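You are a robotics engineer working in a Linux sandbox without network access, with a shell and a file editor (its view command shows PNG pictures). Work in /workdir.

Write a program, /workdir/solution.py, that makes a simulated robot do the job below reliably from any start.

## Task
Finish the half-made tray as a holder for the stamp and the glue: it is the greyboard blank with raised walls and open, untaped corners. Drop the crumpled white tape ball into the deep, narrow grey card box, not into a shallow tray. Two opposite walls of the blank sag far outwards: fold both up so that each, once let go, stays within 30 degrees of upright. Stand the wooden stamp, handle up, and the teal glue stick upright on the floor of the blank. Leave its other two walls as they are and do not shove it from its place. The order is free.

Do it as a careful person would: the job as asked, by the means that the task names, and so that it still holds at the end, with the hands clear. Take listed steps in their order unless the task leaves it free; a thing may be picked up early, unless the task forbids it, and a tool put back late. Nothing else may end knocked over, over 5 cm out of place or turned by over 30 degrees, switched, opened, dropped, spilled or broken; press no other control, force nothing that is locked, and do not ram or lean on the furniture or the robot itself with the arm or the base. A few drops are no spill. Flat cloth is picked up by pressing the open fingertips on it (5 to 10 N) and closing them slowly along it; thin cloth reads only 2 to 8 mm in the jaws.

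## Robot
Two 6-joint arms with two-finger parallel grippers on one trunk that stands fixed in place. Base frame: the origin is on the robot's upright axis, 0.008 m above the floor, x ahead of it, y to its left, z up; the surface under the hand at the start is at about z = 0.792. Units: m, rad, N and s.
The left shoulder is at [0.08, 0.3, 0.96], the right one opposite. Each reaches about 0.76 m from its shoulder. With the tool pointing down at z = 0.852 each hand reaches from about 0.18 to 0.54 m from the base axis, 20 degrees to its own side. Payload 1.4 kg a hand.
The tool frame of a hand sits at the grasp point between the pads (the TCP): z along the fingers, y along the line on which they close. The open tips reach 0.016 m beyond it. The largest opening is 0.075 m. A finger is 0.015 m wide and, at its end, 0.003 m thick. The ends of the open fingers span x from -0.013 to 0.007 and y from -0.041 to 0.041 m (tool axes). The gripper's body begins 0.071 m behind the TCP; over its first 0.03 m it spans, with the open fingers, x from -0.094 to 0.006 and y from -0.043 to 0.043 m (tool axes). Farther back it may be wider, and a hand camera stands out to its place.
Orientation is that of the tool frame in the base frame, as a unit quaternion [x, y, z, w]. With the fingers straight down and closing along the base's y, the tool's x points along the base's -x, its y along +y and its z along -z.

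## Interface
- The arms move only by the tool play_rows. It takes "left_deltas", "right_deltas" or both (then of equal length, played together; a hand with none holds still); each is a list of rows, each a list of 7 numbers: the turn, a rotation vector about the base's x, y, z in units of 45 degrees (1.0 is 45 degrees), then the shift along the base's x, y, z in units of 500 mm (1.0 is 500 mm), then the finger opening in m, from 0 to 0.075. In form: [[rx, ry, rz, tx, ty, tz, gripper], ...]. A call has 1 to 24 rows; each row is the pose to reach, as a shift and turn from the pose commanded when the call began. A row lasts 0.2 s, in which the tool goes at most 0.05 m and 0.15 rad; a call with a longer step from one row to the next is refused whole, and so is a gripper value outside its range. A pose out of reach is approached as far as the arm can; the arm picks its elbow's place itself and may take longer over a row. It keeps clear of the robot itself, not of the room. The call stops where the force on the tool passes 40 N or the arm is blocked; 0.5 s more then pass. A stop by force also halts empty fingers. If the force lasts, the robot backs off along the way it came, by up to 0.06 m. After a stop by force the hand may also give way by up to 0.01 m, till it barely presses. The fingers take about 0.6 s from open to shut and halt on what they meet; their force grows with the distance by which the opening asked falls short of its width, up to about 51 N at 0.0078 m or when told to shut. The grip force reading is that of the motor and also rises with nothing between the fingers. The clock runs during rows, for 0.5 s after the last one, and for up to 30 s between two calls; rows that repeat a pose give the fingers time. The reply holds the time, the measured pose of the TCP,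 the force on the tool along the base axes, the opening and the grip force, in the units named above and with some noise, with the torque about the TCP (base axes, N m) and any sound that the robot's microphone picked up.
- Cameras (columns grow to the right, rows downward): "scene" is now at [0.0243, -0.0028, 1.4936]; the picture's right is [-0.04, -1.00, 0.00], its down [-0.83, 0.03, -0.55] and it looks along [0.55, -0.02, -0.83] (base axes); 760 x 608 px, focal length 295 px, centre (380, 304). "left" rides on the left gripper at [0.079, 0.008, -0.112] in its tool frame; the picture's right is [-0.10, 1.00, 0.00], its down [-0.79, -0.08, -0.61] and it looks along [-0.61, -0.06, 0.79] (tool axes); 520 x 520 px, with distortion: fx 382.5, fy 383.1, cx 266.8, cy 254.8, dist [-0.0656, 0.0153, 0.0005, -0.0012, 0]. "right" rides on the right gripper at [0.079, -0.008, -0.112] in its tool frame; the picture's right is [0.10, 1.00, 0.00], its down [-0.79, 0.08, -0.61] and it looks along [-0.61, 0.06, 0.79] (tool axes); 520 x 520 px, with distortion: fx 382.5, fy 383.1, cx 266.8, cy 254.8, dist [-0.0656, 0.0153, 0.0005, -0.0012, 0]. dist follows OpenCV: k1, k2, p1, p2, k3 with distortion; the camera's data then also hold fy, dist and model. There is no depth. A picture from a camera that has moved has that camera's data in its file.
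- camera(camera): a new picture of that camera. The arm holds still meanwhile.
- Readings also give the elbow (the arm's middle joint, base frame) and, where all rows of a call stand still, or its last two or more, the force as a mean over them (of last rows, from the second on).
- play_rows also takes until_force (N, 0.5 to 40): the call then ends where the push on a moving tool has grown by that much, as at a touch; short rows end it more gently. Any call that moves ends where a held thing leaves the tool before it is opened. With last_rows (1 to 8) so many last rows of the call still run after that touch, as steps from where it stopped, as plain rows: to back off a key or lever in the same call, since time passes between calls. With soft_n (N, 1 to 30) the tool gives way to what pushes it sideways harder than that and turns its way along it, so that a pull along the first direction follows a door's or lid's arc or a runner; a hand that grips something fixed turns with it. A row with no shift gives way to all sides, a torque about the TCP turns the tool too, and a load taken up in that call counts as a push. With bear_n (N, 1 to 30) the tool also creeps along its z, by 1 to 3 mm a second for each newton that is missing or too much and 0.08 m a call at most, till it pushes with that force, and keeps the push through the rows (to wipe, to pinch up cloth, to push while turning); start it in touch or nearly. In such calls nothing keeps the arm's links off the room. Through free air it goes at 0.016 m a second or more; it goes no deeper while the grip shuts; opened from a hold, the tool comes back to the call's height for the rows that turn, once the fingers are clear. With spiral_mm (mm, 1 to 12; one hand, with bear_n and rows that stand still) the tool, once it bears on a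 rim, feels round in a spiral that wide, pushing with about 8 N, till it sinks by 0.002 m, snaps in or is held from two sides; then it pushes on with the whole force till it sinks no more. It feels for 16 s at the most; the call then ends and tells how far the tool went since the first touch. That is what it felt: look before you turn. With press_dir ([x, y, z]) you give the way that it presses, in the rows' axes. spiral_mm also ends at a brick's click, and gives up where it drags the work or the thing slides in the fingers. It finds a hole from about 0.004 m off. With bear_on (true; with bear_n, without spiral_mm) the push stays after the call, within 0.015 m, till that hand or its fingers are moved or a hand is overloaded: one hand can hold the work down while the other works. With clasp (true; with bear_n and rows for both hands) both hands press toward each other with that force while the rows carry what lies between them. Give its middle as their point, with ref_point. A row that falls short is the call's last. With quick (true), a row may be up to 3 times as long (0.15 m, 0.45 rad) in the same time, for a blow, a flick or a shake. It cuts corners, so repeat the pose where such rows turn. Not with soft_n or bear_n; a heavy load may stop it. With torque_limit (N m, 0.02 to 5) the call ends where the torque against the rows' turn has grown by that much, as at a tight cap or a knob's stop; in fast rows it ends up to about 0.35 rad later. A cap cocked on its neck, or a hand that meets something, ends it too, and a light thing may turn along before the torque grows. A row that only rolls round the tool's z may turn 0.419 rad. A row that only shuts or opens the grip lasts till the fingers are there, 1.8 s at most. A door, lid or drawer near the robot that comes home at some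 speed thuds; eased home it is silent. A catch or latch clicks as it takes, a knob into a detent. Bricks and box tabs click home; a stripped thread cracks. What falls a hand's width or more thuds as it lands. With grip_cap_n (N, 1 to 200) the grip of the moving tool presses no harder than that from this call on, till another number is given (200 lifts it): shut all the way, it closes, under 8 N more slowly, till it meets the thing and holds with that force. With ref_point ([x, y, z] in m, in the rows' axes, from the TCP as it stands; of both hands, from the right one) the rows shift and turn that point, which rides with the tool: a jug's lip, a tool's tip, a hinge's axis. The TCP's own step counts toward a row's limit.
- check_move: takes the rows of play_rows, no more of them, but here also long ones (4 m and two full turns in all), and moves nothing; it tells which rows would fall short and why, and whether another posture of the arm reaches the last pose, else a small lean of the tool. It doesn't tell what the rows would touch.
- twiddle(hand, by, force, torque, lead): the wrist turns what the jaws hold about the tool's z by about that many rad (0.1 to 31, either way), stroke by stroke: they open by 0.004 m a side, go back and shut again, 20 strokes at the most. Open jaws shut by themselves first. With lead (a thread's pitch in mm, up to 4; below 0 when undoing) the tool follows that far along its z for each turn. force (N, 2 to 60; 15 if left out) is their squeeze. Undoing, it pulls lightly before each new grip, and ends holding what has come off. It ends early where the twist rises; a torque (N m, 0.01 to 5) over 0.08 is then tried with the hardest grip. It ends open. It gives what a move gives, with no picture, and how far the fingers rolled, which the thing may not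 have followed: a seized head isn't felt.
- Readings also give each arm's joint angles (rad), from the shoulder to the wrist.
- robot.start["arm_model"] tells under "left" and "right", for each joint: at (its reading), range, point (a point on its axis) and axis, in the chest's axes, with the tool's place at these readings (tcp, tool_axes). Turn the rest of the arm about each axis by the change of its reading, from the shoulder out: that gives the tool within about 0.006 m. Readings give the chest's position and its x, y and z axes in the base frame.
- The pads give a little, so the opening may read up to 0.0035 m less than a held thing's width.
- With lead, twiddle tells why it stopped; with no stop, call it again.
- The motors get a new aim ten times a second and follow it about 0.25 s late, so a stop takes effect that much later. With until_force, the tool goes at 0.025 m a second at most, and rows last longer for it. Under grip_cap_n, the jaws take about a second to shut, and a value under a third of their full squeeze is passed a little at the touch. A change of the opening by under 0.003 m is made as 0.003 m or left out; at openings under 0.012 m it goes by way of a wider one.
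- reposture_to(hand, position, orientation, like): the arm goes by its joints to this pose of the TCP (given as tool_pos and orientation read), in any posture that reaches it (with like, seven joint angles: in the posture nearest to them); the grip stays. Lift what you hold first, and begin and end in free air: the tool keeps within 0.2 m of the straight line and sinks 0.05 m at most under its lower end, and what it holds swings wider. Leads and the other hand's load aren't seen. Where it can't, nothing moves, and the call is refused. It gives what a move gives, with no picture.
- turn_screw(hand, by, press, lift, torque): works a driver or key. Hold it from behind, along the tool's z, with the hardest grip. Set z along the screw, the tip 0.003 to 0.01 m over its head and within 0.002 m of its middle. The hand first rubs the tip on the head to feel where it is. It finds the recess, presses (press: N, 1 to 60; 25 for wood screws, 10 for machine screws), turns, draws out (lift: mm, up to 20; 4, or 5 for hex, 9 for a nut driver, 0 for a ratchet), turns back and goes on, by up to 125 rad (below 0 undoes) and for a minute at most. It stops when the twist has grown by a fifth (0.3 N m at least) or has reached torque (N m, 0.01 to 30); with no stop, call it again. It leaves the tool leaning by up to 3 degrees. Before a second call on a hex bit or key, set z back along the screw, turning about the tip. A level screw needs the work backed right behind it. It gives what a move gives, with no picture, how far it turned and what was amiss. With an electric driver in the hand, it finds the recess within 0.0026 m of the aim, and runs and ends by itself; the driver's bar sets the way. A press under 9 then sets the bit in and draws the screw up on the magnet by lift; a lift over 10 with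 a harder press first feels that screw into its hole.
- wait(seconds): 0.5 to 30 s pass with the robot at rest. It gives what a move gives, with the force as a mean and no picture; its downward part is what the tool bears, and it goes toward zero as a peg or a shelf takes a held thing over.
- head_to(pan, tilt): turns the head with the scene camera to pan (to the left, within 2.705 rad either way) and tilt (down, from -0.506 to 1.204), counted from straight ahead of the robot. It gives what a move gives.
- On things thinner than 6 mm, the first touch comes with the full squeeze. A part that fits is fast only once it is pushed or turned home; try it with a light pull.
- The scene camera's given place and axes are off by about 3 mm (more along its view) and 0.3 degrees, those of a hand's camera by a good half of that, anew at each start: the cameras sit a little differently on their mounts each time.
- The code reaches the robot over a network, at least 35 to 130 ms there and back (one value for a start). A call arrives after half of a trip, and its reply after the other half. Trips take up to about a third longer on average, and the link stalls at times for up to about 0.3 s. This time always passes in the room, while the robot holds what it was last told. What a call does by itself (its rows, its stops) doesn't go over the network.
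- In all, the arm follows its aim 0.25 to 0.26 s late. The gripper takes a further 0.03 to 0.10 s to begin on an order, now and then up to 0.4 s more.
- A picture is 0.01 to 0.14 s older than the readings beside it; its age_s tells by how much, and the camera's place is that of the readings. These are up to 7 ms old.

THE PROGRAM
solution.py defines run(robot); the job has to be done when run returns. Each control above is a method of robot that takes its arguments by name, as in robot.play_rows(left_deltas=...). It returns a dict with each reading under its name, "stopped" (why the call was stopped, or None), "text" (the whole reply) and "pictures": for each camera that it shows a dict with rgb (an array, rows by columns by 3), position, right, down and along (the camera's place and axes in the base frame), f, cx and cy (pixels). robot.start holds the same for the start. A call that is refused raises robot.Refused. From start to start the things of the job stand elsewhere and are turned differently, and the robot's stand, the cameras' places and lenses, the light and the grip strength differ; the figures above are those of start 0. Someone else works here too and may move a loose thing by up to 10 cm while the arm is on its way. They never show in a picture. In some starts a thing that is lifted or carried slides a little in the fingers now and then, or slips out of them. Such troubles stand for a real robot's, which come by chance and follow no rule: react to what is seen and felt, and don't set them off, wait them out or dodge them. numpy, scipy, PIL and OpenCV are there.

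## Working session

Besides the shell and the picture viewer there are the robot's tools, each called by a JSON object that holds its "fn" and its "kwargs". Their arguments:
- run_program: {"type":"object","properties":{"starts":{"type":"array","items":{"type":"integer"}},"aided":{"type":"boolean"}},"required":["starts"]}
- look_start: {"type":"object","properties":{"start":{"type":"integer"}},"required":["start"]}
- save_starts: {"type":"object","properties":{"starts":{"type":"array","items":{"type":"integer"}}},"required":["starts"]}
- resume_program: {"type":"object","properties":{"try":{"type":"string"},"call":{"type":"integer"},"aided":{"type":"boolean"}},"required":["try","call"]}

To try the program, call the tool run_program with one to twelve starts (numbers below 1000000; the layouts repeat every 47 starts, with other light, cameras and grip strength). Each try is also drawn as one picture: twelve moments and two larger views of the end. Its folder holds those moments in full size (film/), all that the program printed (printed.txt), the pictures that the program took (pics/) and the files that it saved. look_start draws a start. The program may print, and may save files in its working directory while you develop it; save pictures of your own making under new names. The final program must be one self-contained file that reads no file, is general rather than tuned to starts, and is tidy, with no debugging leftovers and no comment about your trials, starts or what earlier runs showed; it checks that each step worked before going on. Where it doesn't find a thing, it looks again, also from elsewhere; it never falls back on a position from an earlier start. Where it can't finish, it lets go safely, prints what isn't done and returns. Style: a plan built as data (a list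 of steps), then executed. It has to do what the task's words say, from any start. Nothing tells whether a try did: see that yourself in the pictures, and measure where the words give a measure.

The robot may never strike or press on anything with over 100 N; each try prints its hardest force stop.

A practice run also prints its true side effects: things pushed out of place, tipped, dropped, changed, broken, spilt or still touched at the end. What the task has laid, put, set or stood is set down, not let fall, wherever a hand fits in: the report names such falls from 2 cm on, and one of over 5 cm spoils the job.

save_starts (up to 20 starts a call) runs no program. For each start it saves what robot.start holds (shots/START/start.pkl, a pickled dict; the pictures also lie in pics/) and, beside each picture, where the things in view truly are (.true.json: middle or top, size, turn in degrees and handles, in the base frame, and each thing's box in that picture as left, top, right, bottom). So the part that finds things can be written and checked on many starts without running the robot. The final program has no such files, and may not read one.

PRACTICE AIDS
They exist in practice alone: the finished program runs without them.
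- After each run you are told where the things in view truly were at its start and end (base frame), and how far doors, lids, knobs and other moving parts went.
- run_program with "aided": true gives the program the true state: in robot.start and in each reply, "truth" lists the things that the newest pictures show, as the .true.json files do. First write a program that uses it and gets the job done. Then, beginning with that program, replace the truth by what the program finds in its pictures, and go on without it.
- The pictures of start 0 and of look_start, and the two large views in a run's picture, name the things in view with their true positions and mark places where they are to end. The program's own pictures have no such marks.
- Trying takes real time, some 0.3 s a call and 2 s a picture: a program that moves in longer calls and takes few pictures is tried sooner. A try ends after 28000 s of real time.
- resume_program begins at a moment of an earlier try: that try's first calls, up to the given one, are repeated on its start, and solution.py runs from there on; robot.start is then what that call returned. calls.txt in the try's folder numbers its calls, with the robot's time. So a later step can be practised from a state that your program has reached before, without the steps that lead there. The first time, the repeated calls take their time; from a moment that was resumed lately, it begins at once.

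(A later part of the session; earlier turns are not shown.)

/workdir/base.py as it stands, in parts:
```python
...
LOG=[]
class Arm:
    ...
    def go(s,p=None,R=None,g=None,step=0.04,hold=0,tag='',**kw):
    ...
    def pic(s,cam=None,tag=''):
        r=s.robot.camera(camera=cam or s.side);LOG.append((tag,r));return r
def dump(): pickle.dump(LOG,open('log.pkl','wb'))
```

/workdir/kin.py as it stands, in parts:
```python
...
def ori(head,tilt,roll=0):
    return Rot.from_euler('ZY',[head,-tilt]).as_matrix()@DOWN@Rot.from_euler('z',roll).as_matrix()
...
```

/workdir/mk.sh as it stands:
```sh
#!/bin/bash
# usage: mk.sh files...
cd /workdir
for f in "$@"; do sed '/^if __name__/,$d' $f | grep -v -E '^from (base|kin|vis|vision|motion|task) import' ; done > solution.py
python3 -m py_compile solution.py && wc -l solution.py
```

{"fn": "run_program", "kwargs": {"starts": [0], "aided": true}}

```text
start 0: the program ran to its end; ended at 11 s after 23 calls; force stops 0; side effects: none; picture: runs/006_start0/film.png
truly, at the start (base frame, m): crumpled tape ball middle [0.567, -0.045, 0.815], turned -86.0 degrees; deep card box middle [0.6, 0.114, 0.822], turned 71.0 degrees; blank wall middle [0.568, -0.107, 0.803], turned to 39.2 degrees (shut 0.0, open 90.0); blank wall middle [0.563, 0.018, 0.803], turned to 39.2 degrees (shut 0.0, open 90.0); lot stamp middle [0.708, -0.087, 0.829], turned -135.0 degrees; greyboard blank middle [0.566, -0.045, 0.792], turned -88.0 degrees; glue stick middle [0.566, 0.239, 0.84], turned -166.0 degrees; cream card strip middle [0.493, 0.383, 0.792], turned -86.0 degrees; cream card strip middle [0.482, 0.407, 0.793], turned -86.0 degrees; cream card strip middle [0.551, 0.435, 0.792], turned -86.0 degrees; white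 card strip middle [0.507, 0.48, 0.793], turned -86.0 degrees; white card strip middle [0.388, 0.511, 0.792], turned -86.0 degrees; blank wall middle [0.511, -0.047, 0.809], turned to 73.1 degrees (shut 0.0, open 90.0); tape roll middle [0.655, -0.453, 0.864], turned to -0.0 degrees (shut 0.0, open 360.0); grey card tray middle [0.42, 0.588, 0.81], turned -178.0 degrees; tape dispenser middle [0.657, -0.484, 0.839], turned -86.0 degrees
truly, at the end (base frame, m): crumpled tape ball middle [0.567, -0.045, 0.815], turned -86.0 degrees; deep card box middle [0.6, 0.114, 0.822], turned 71.0 degrees; blank wall middle [0.568, -0.107, 0.803], turned to 39.2 degrees (shut 0.0, open 90.0); blank wall middle [0.563, 0.018, 0.803], turned to 39.2 degrees (shut 0.0, open 90.0); lot stamp middle [0.708, -0.087, 0.829], turned -135.0 degrees; greyboard blank middle [0.566, -0.045, 0.792], turned -88.0 degrees; glue stick middle [0.566, 0.239, 0.84], turned -166.0 degrees; cream card strip middle [0.493, 0.383, 0.792], turned -86.0 degrees; cream card strip middle [0.482, 0.407, 0.793], turned -86.0 degrees; cream card strip middle [0.551, 0.435, 0.792], turned -86.0 degrees; white card strip middle [0.507, 0.48, 0.793], turned -86.0 degrees; white card strip middle [0.388, 0.511, 0.792], turned -86.0 degrees; blank wall middle [0.511, -0.047, 0.809], turned to 73.1 degrees (shut 0.0, open 90.0); grey card tray middle [0.42, 0.588, 0.81], turned -178.0 degrees; blank wall middle [0.62, -0.042, 0.809], turned to 73.1 degrees (shut 0.0, open 90.0); grey card tray middle [0.722, 0.308, 0.812], turned -113.0 degrees
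truly, parts that move: blank wall turns from 0 (shut) to 90 (open) degrees: 39.2 at the start, 39.2 to 39.2 on the way, 39.2 at the end; blank wall turns from 0 (shut) to 90 (open) degrees: 39.2 at the start, 39.2 to 39.2 on the way, 39.2 at the end; blank wall turns from 0 (shut) to 90 (open) degrees: 73.1 at the start, 73.1 to 73.1 on the way, 73.1 at the end; tape roll turns from 0 (shut) to 360 (open) degrees: -0 at the start, -0 to -0 on the way, -0 at the end; blank wall turns from 0 (shut) to 90 (open) degrees: 73.1 at the start, 73.1 to 73.1 on the way, 73.1 at the end; blank wall turns from 0 (shut) to 90 (open) degrees: 0 at the start, 0 to 0 on the way, 0 at the end
6_start0 ['Refused', 'start']
 right t 1.0 cmd [ 0.3971 -0.3029  0.9445] err mm [-0.7 -1.2 -5.1] deg [-0.1  0.9 -0.1] F [-3.6  1.1 -2.6] open 0.075 0.1 None
t: 1.0
left_tool_pos: [0.3972, 0.2992, 0.8855]
left_orientation: [0.005, 1.0, 0.003, 0.001]
left_ft_force: [0.5, 0.9, 0.6]
left_ft_torque: [0.03, -0.02, -0.02]
left_opening: 0.075
left_finger_force: 0.1
left_joint angles: [0.005, 0.466, 0.0, 1.627, 1.047, 1.578, -0.005]
left_elbow: [0.198, 0.299, 1.196]
right_tool_pos: [0.3964, -0.3041, 0.9394]
right_orientation: [0.001, 1.0, -0.004, -0.007]
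right_ft_force: [-3.6, 1.1, -2.6]
right_ft_torque: [0.01, -0.11, -0.02]
right_opening: 0.075
right_finger_force: 0.1
right_joint angles: [-0.009, 0.438, 0.0, 1.45, 1.265, 1.578, -0.005]
right_elbow: [0.192, -0.3012, 1.199]
right joints allow a turn about the tool's z of: [2.094, -2.094]
chest position: [0.0, 0.0, 0.9602]
chest axes: [[1.0, 0.0, 0.0], [0.0, 1.0, 0.0], [0.0, 0.0, 1.0]]
head pan, tilt: [-0.04, 0.988] dict_keys(['stopped', 'text', 't', 'left_tool_pos', 'left_orientation', 'left_ft_force', 'left_ft_torque', 'left_opening', 'left_finger_force', 'left_joint angles', 'left_elbow', 'right_tool_pos', 'right_orientation', 'right_ft_force', 'right_ft_torque', 'right_opening', 'right_finger_force', 'right_joint angles', 'right_elbow', "right joints allow a turn about the tool's z of", 'chest position', 'chest axes', 'head pan, tilt', 'truth', 'pictures']) dict_keys([])
 right t 2.7 cmd [ 0.432  -0.1125  0.912 ] err mm [ 1.1 -3.2  5.9] deg [ 0.4 -0.4 -0.3] F [-6.  -1.8 -3. ] open 0.075 0.0 None
 right t 4.0 cmd [ 0.4767 -0.09    0.892 ] err mm [ 1.5 -3.5  6.3] deg [ 0.  -0.1 -0.2] F [-4.  -1.8  0.4] open 0.075 0.2 None
 right t 5.2 cmd [ 0.5213 -0.0675  0.892 ] err mm [-1.2 -4.6  3.2] deg [-0.2  0.2 -0.1] F [-6.8 -2.9 -1.4] open 0.075 0.2 None
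 right t 6.5 cmd [ 0.5392 -0.0585  0.862 ] err mm [-1.3 -2.7 -7.8] deg [-0.6  0.9 -0.2] F [ 6.6  2.9 -0.7] open 0.075 0.1 None
 right t 7.8 cmd [ 0.5213 -0.0675  0.892 ] err mm [-0.1 -2.8 -5.5] deg [-0.4  0.5 -0.3] F [ 7.1  3.4 -0.8] open 0.075 0.1 None
 right t 9.2 cmd [ 0.432  -0.1125  0.942 ] err mm [ 3.6 -2.1 -5.2] deg [-0.2  0.5 -0.1] F [-0.9  0.1 -1.9] open 0.075 0.2 None
 right t 11.1 cmd [ 0.3427 -0.1575  0.942 ] err mm [ 1.7 -1.9 -0.1] deg [ 0.2 -0.2  0.2] F [-2.1 -0.9  0. ] open 0.075 0.2 None
taken
right hand would fall short: row 1 (row 1: joint 4 at its end (1 is at the shoulder); short by 0.357 m and 0.0 rad; no clear posture reaches the last pose from here)
```

```bash
cd /workdir; ls -R runs/006_start0 | head -70; cat runs/006_start0/calls.txt | head; python3 -c "
import pickle,cv2,numpy as np
L=pickle.load(open('runs/006_start0/log.pkl','rb'))
print(L[3][1].keys())
ims=[r['pictures']['right']['rgb'][::-1,::-1,::-1] for t,r in L if 'right' in r.get('pictures',{})]
cv2.imwrite('pics/m.png',np.vstack([np.hstack(ims[:4]),np.hstack(ims[4:8])]))
"
```

```text
runs/006_start0:
calls.txt
film
film.png
log.pkl
pics
printed.txt
solution.py

runs/006_start0/film:
00_0s.png
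01_3s.png
02_3s.png
03_4s.png
04_5s.png
05_7s.png
06_7s.png
07_8s.png
08_9s.png
09_11s.png
10_11s.png
11_11s.png

runs/006_start0/pics:
000_left.json
000_left.png
000_right.json
000_right.png
000_scene.json
000_scene.png
003_right.json
003_right.png
004_scene.json
004_scene.png
006_right.json
006_right.png
007_scene.json
007_scene.png
009_right.json
009_right.png
010_scene.json
010_scene.png
012_right.json
012_right.png
013_scene.json
013_scene.png
015_right.json
015_right.png
016_scene.json
016_scene.png
018_right.json
018_right.png
019_scene.json
019_scene.png
021_right.json
021_right.png
022_scene.json
022_scene.png
1 1.0 s play_rows
2 2.7 s play_rows
3 2.8 s camera
4 2.8 s camera
5 4.0 s play_rows
6 4.0 s camera
7 4.1 s camera
8 5.2 s play_rows
9 5.3 s camera
10 5.3 s camera
dict_keys(['stopped', 'text', 'taken', 'truth', 'pictures'])
```

View /workdir/pics/m.png

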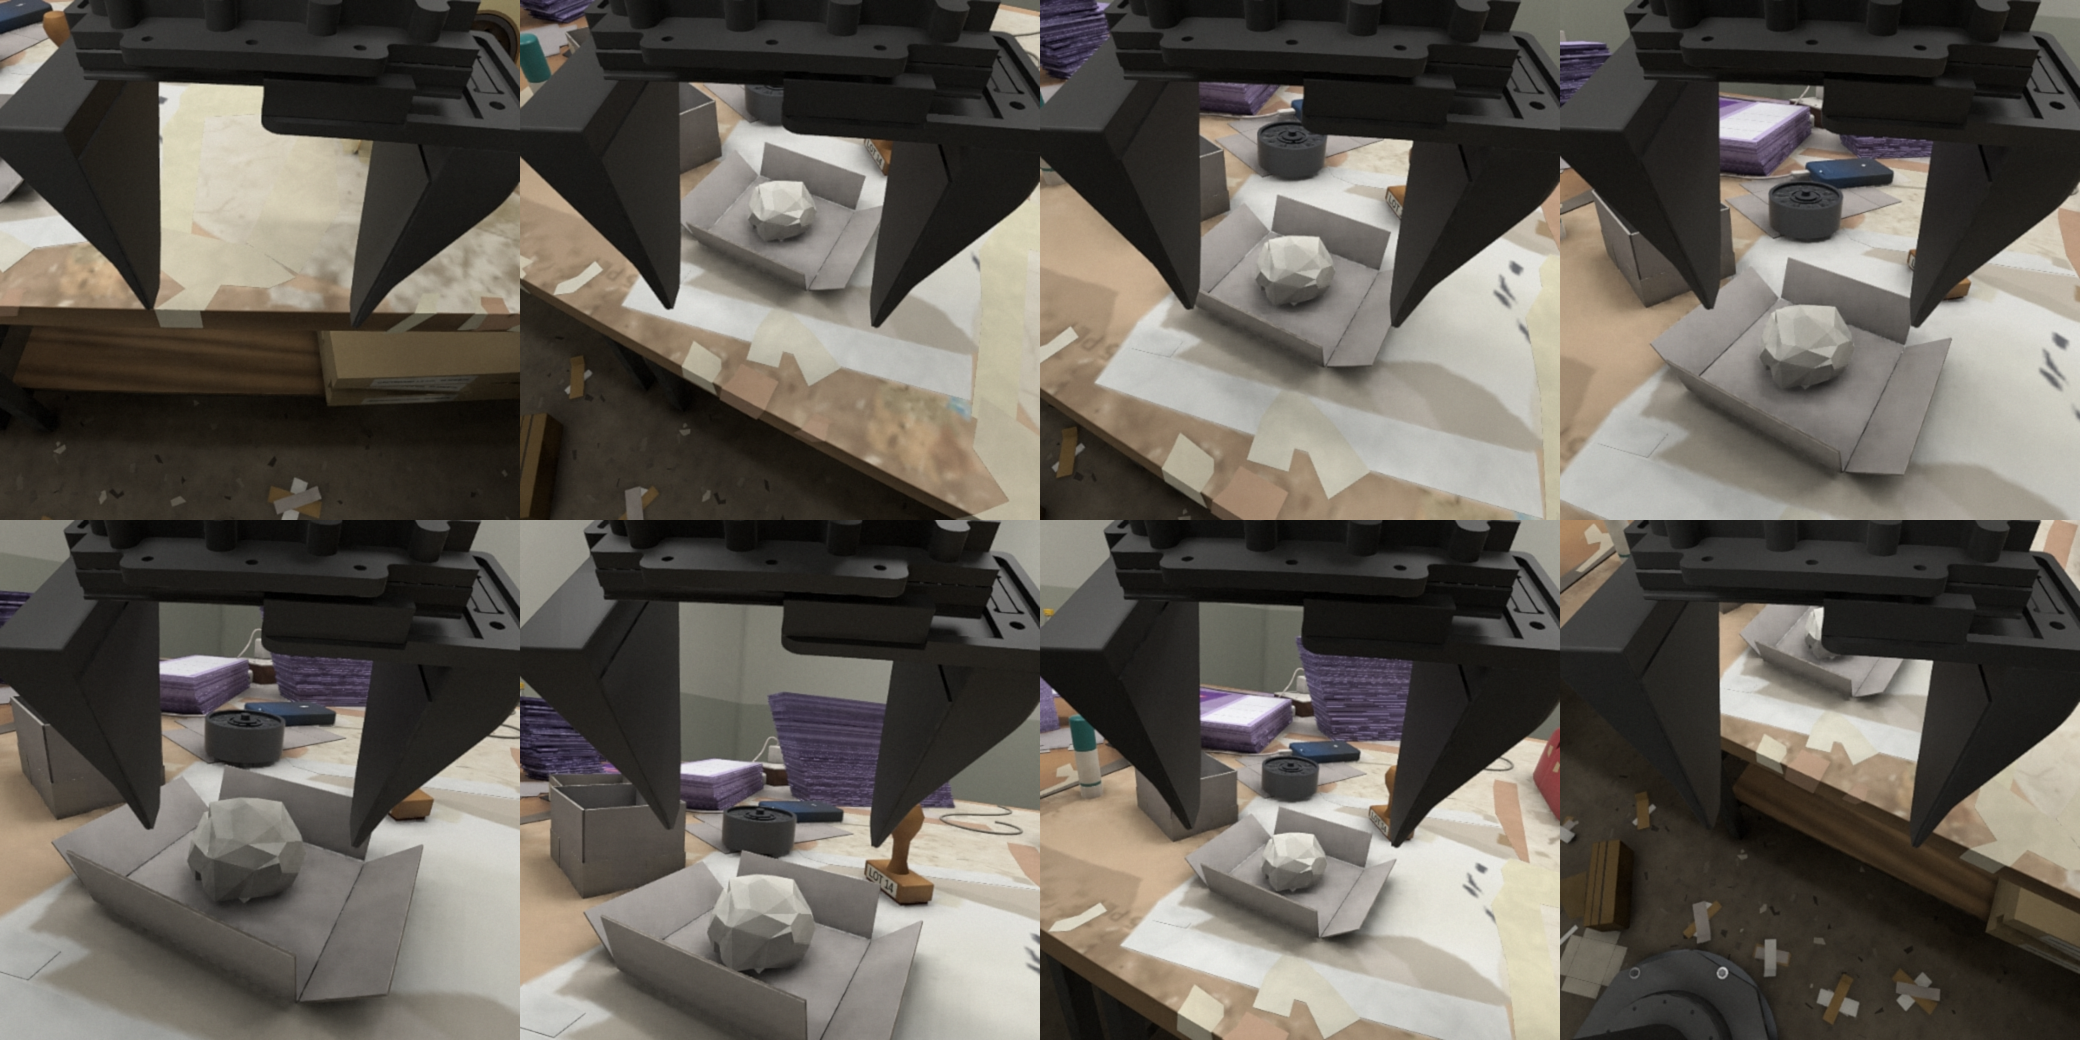

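View /workdir/runs/006_start0/film.png

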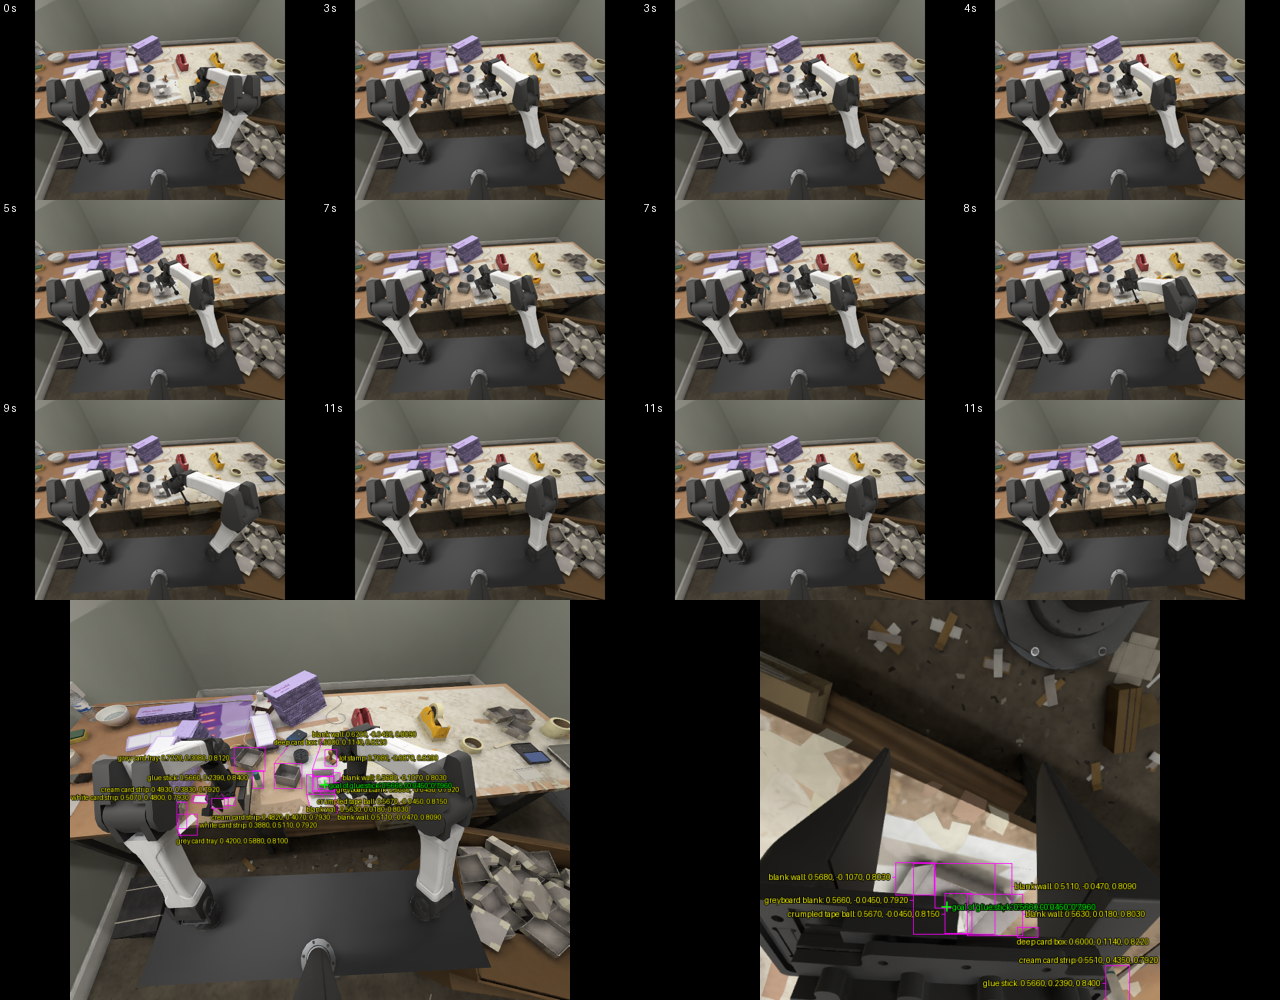

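```bash
cd /workdir; cat > ov.py <<'E'
import pickle,cv2,numpy as np,sys
from scipy.spatial.transform import Rotation as Rot
def proj(p,X):
    R=np.array([p['right'],p['down'],p['along']]);Xc=(X-p['position'])@R.T
    K=np.array([[p['f'],0,p['cx']],[0,p.get('fy',p['f']),p['cy']],[0,0,1]])
    return cv2.projectPoints(Xc,np.zeros(3),np.zeros(3),K,np.array(p.get('dist',np.zeros(5)),float))[0][:,0]
def blank(c,yaw,ang,h=0.034,a=0.049):
    E=[]
    for k in range(4):
        t=yaw+k*np.pi/2;n=np.array([np.cos(t),np.sin(t),0]);e=np.array([-n[1],n[0],0])
        w=h*(n*np.cos(ang[k])+np.array([0,0,np.sin(ang[k])]))
        q=[c+a*n-a*e,c+a*n+a*e,c+a*n+a*e+w,c+a*n-a*e+w]
        E+=[(q[i],q[(i+1)%4]) for i in range(4)]
    return np.array(E)
def boxe(c,yaw,s):
    R=Rot.from_euler('z',yaw).as_matrix();E=[]
    for ax in range(3):
        for i in(-1,1):
            for j in(-1,1):
                E.append([c+R@(np.roll([k,i,j],ax)*np.array(s)/2) for k in(-1,1)])
    return np.array(E)
if __name__=='__main__':
  L=pickle.load(open(sys.argv[1]+'/log.pkl','rb'))
  T={t['name']:t for t in L[0][1]['truth']}
  ims=[]
  for t,r in L:
    if 'right' not in r.get('pictures',{}):continue
    p=r['pictures']['right'];im=p['rgb'][:,:,::-1].copy()
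    b=T['greyboard blank'];E=list(blank(np.array(b['centre'])+[0,0,.001],np.radians(b['yaw']),np.radians([39.2,73.1,39.2,73.1])))
    for n in('deep card box','lot stamp','glue stick','crumpled tape ball'):E+=list(boxe(np.array(T[n]['centre']),np.radians(T[n]['yaw']),T[n]['size']))
    for e in E:
        q=proj(p,np.linspace(e[0],e[1],5))
        if np.abs(q).max()<1000:cv2.polylines(im,[(q*16).astype(np.int32)],False,(0,0,255),1,cv2.LINE_AA,4)
    ims.append(im[::-1,::-1])
  cv2.imwrite('pics/m.png',np.vstack([np.hstack(ims[:4]),np.hstack(ims[4:8])]))
E
python3 ov.py runs/006_start0
```

```text
(no output)
```

View /workdir/pics/m.png

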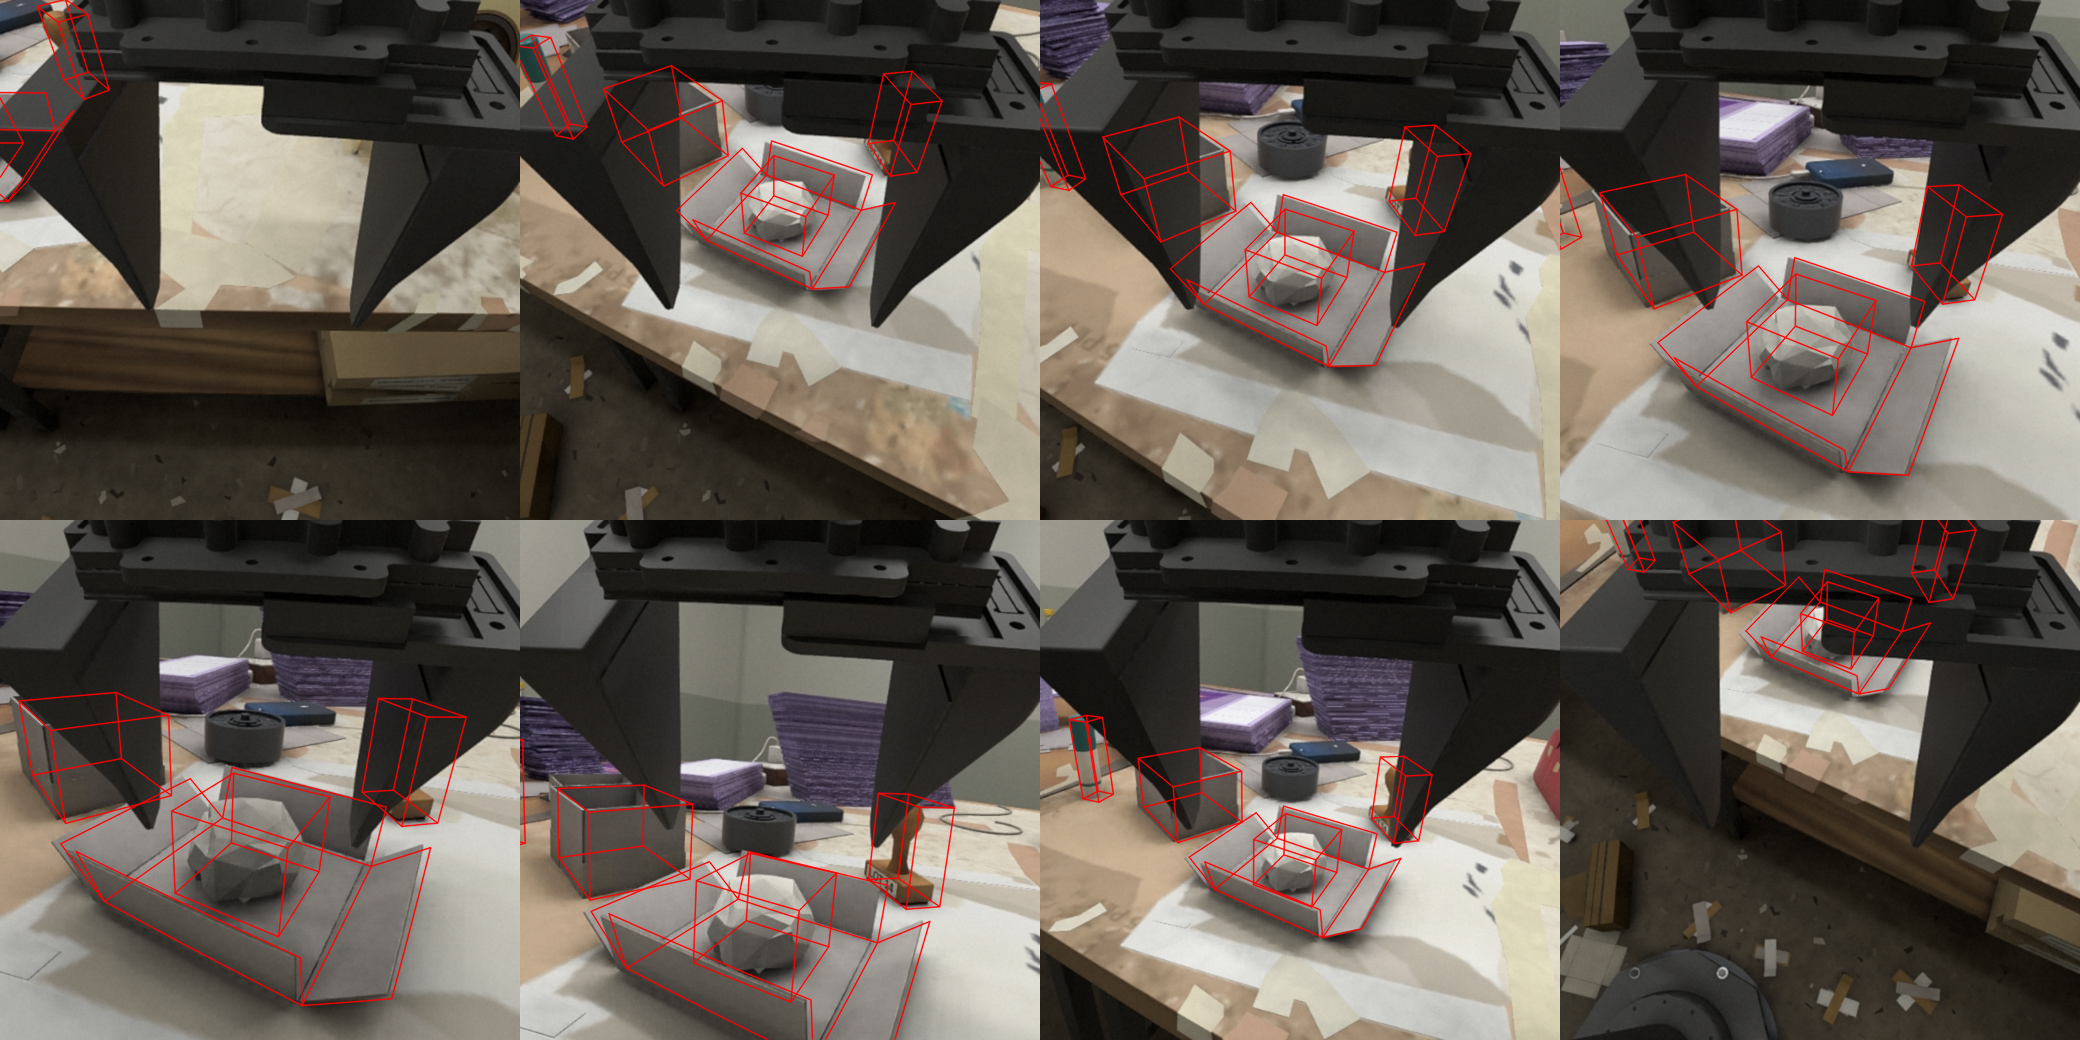

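```bash
cd /workdir; cat > exp2.py <<'E'
from base import *
def run(robot):
    LOG.append(('start',robot.start))
    T={t['name']:t for t in robot.start['truth']}
    Z=np.array([0,0,1.])
    arms={}
    for side,sy in(('right',-.3),('left',.3)):
        A=Arm(robot,side);arms[side]=A
        A.go(A.cp+[0,0,0.06]); home=A.cp.copy(),A.cR.copy()
        for name,views in (('greyboard blank',((0.12,0.14,10),(0.03,0.09,30),(0.07,0.15,40))),('lot stamp' if side=='right' else 'glue stick',((0.08,0.15,35),(0.04,0.125,45))),('deep card box',((0.08,0.15,35),))):
            if name not in T or (side=='right' and 'box' in name):continue
            b=np.array(T[name]['centre']);b[2]=T[name]['foot_top_z'][0]
            h=np.arctan2(b[1]-sy,b[0]-.06);u=np.array([np.cos(h),np.sin(h),0])
            for back,up,tilt in views:
                if side=='left':up=max(up,0.13)
                A.go(b-back*u+up*Z,ori(h,np.radians(tilt)),hold=1)
                r=A.pic()
        A.go(A.cp+[0,0,0.02]);A.go(home[0]+[-.1,0,0.03],home[1])
    A.pic('scene')
    if abs(T['greyboard blank']['centre'][0]-0.611)<0.001:
        L,R=arms['left'],arms['right']
        R.go([0.50,-0.12,1.0],ori(0,np.radians(30)))
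        L.go([0.40,0.10,1.1],ori(np.radians(-75),np.radians(50)));L.pic(tag='g')
        R.go(g=0,hold=3);L.pic(tag='g')
        R.go(R=ori(0,np.radians(30),np.pi/2));L.pic(tag='g')
        R.go(g=0.075,hold=3);L.pic(tag='g')
        R.go(R=ori(0,np.radians(30),0));R.go(R=ori(0,np.radians(30),-np.pi/2));L.pic(tag='g')
        R.go(g=0,hold=3);L.pic(tag='g');R.pic(tag='g')
    dump()
E
./mk.sh kin.py base.py exp2.py
```

```text
84 solution.py
```

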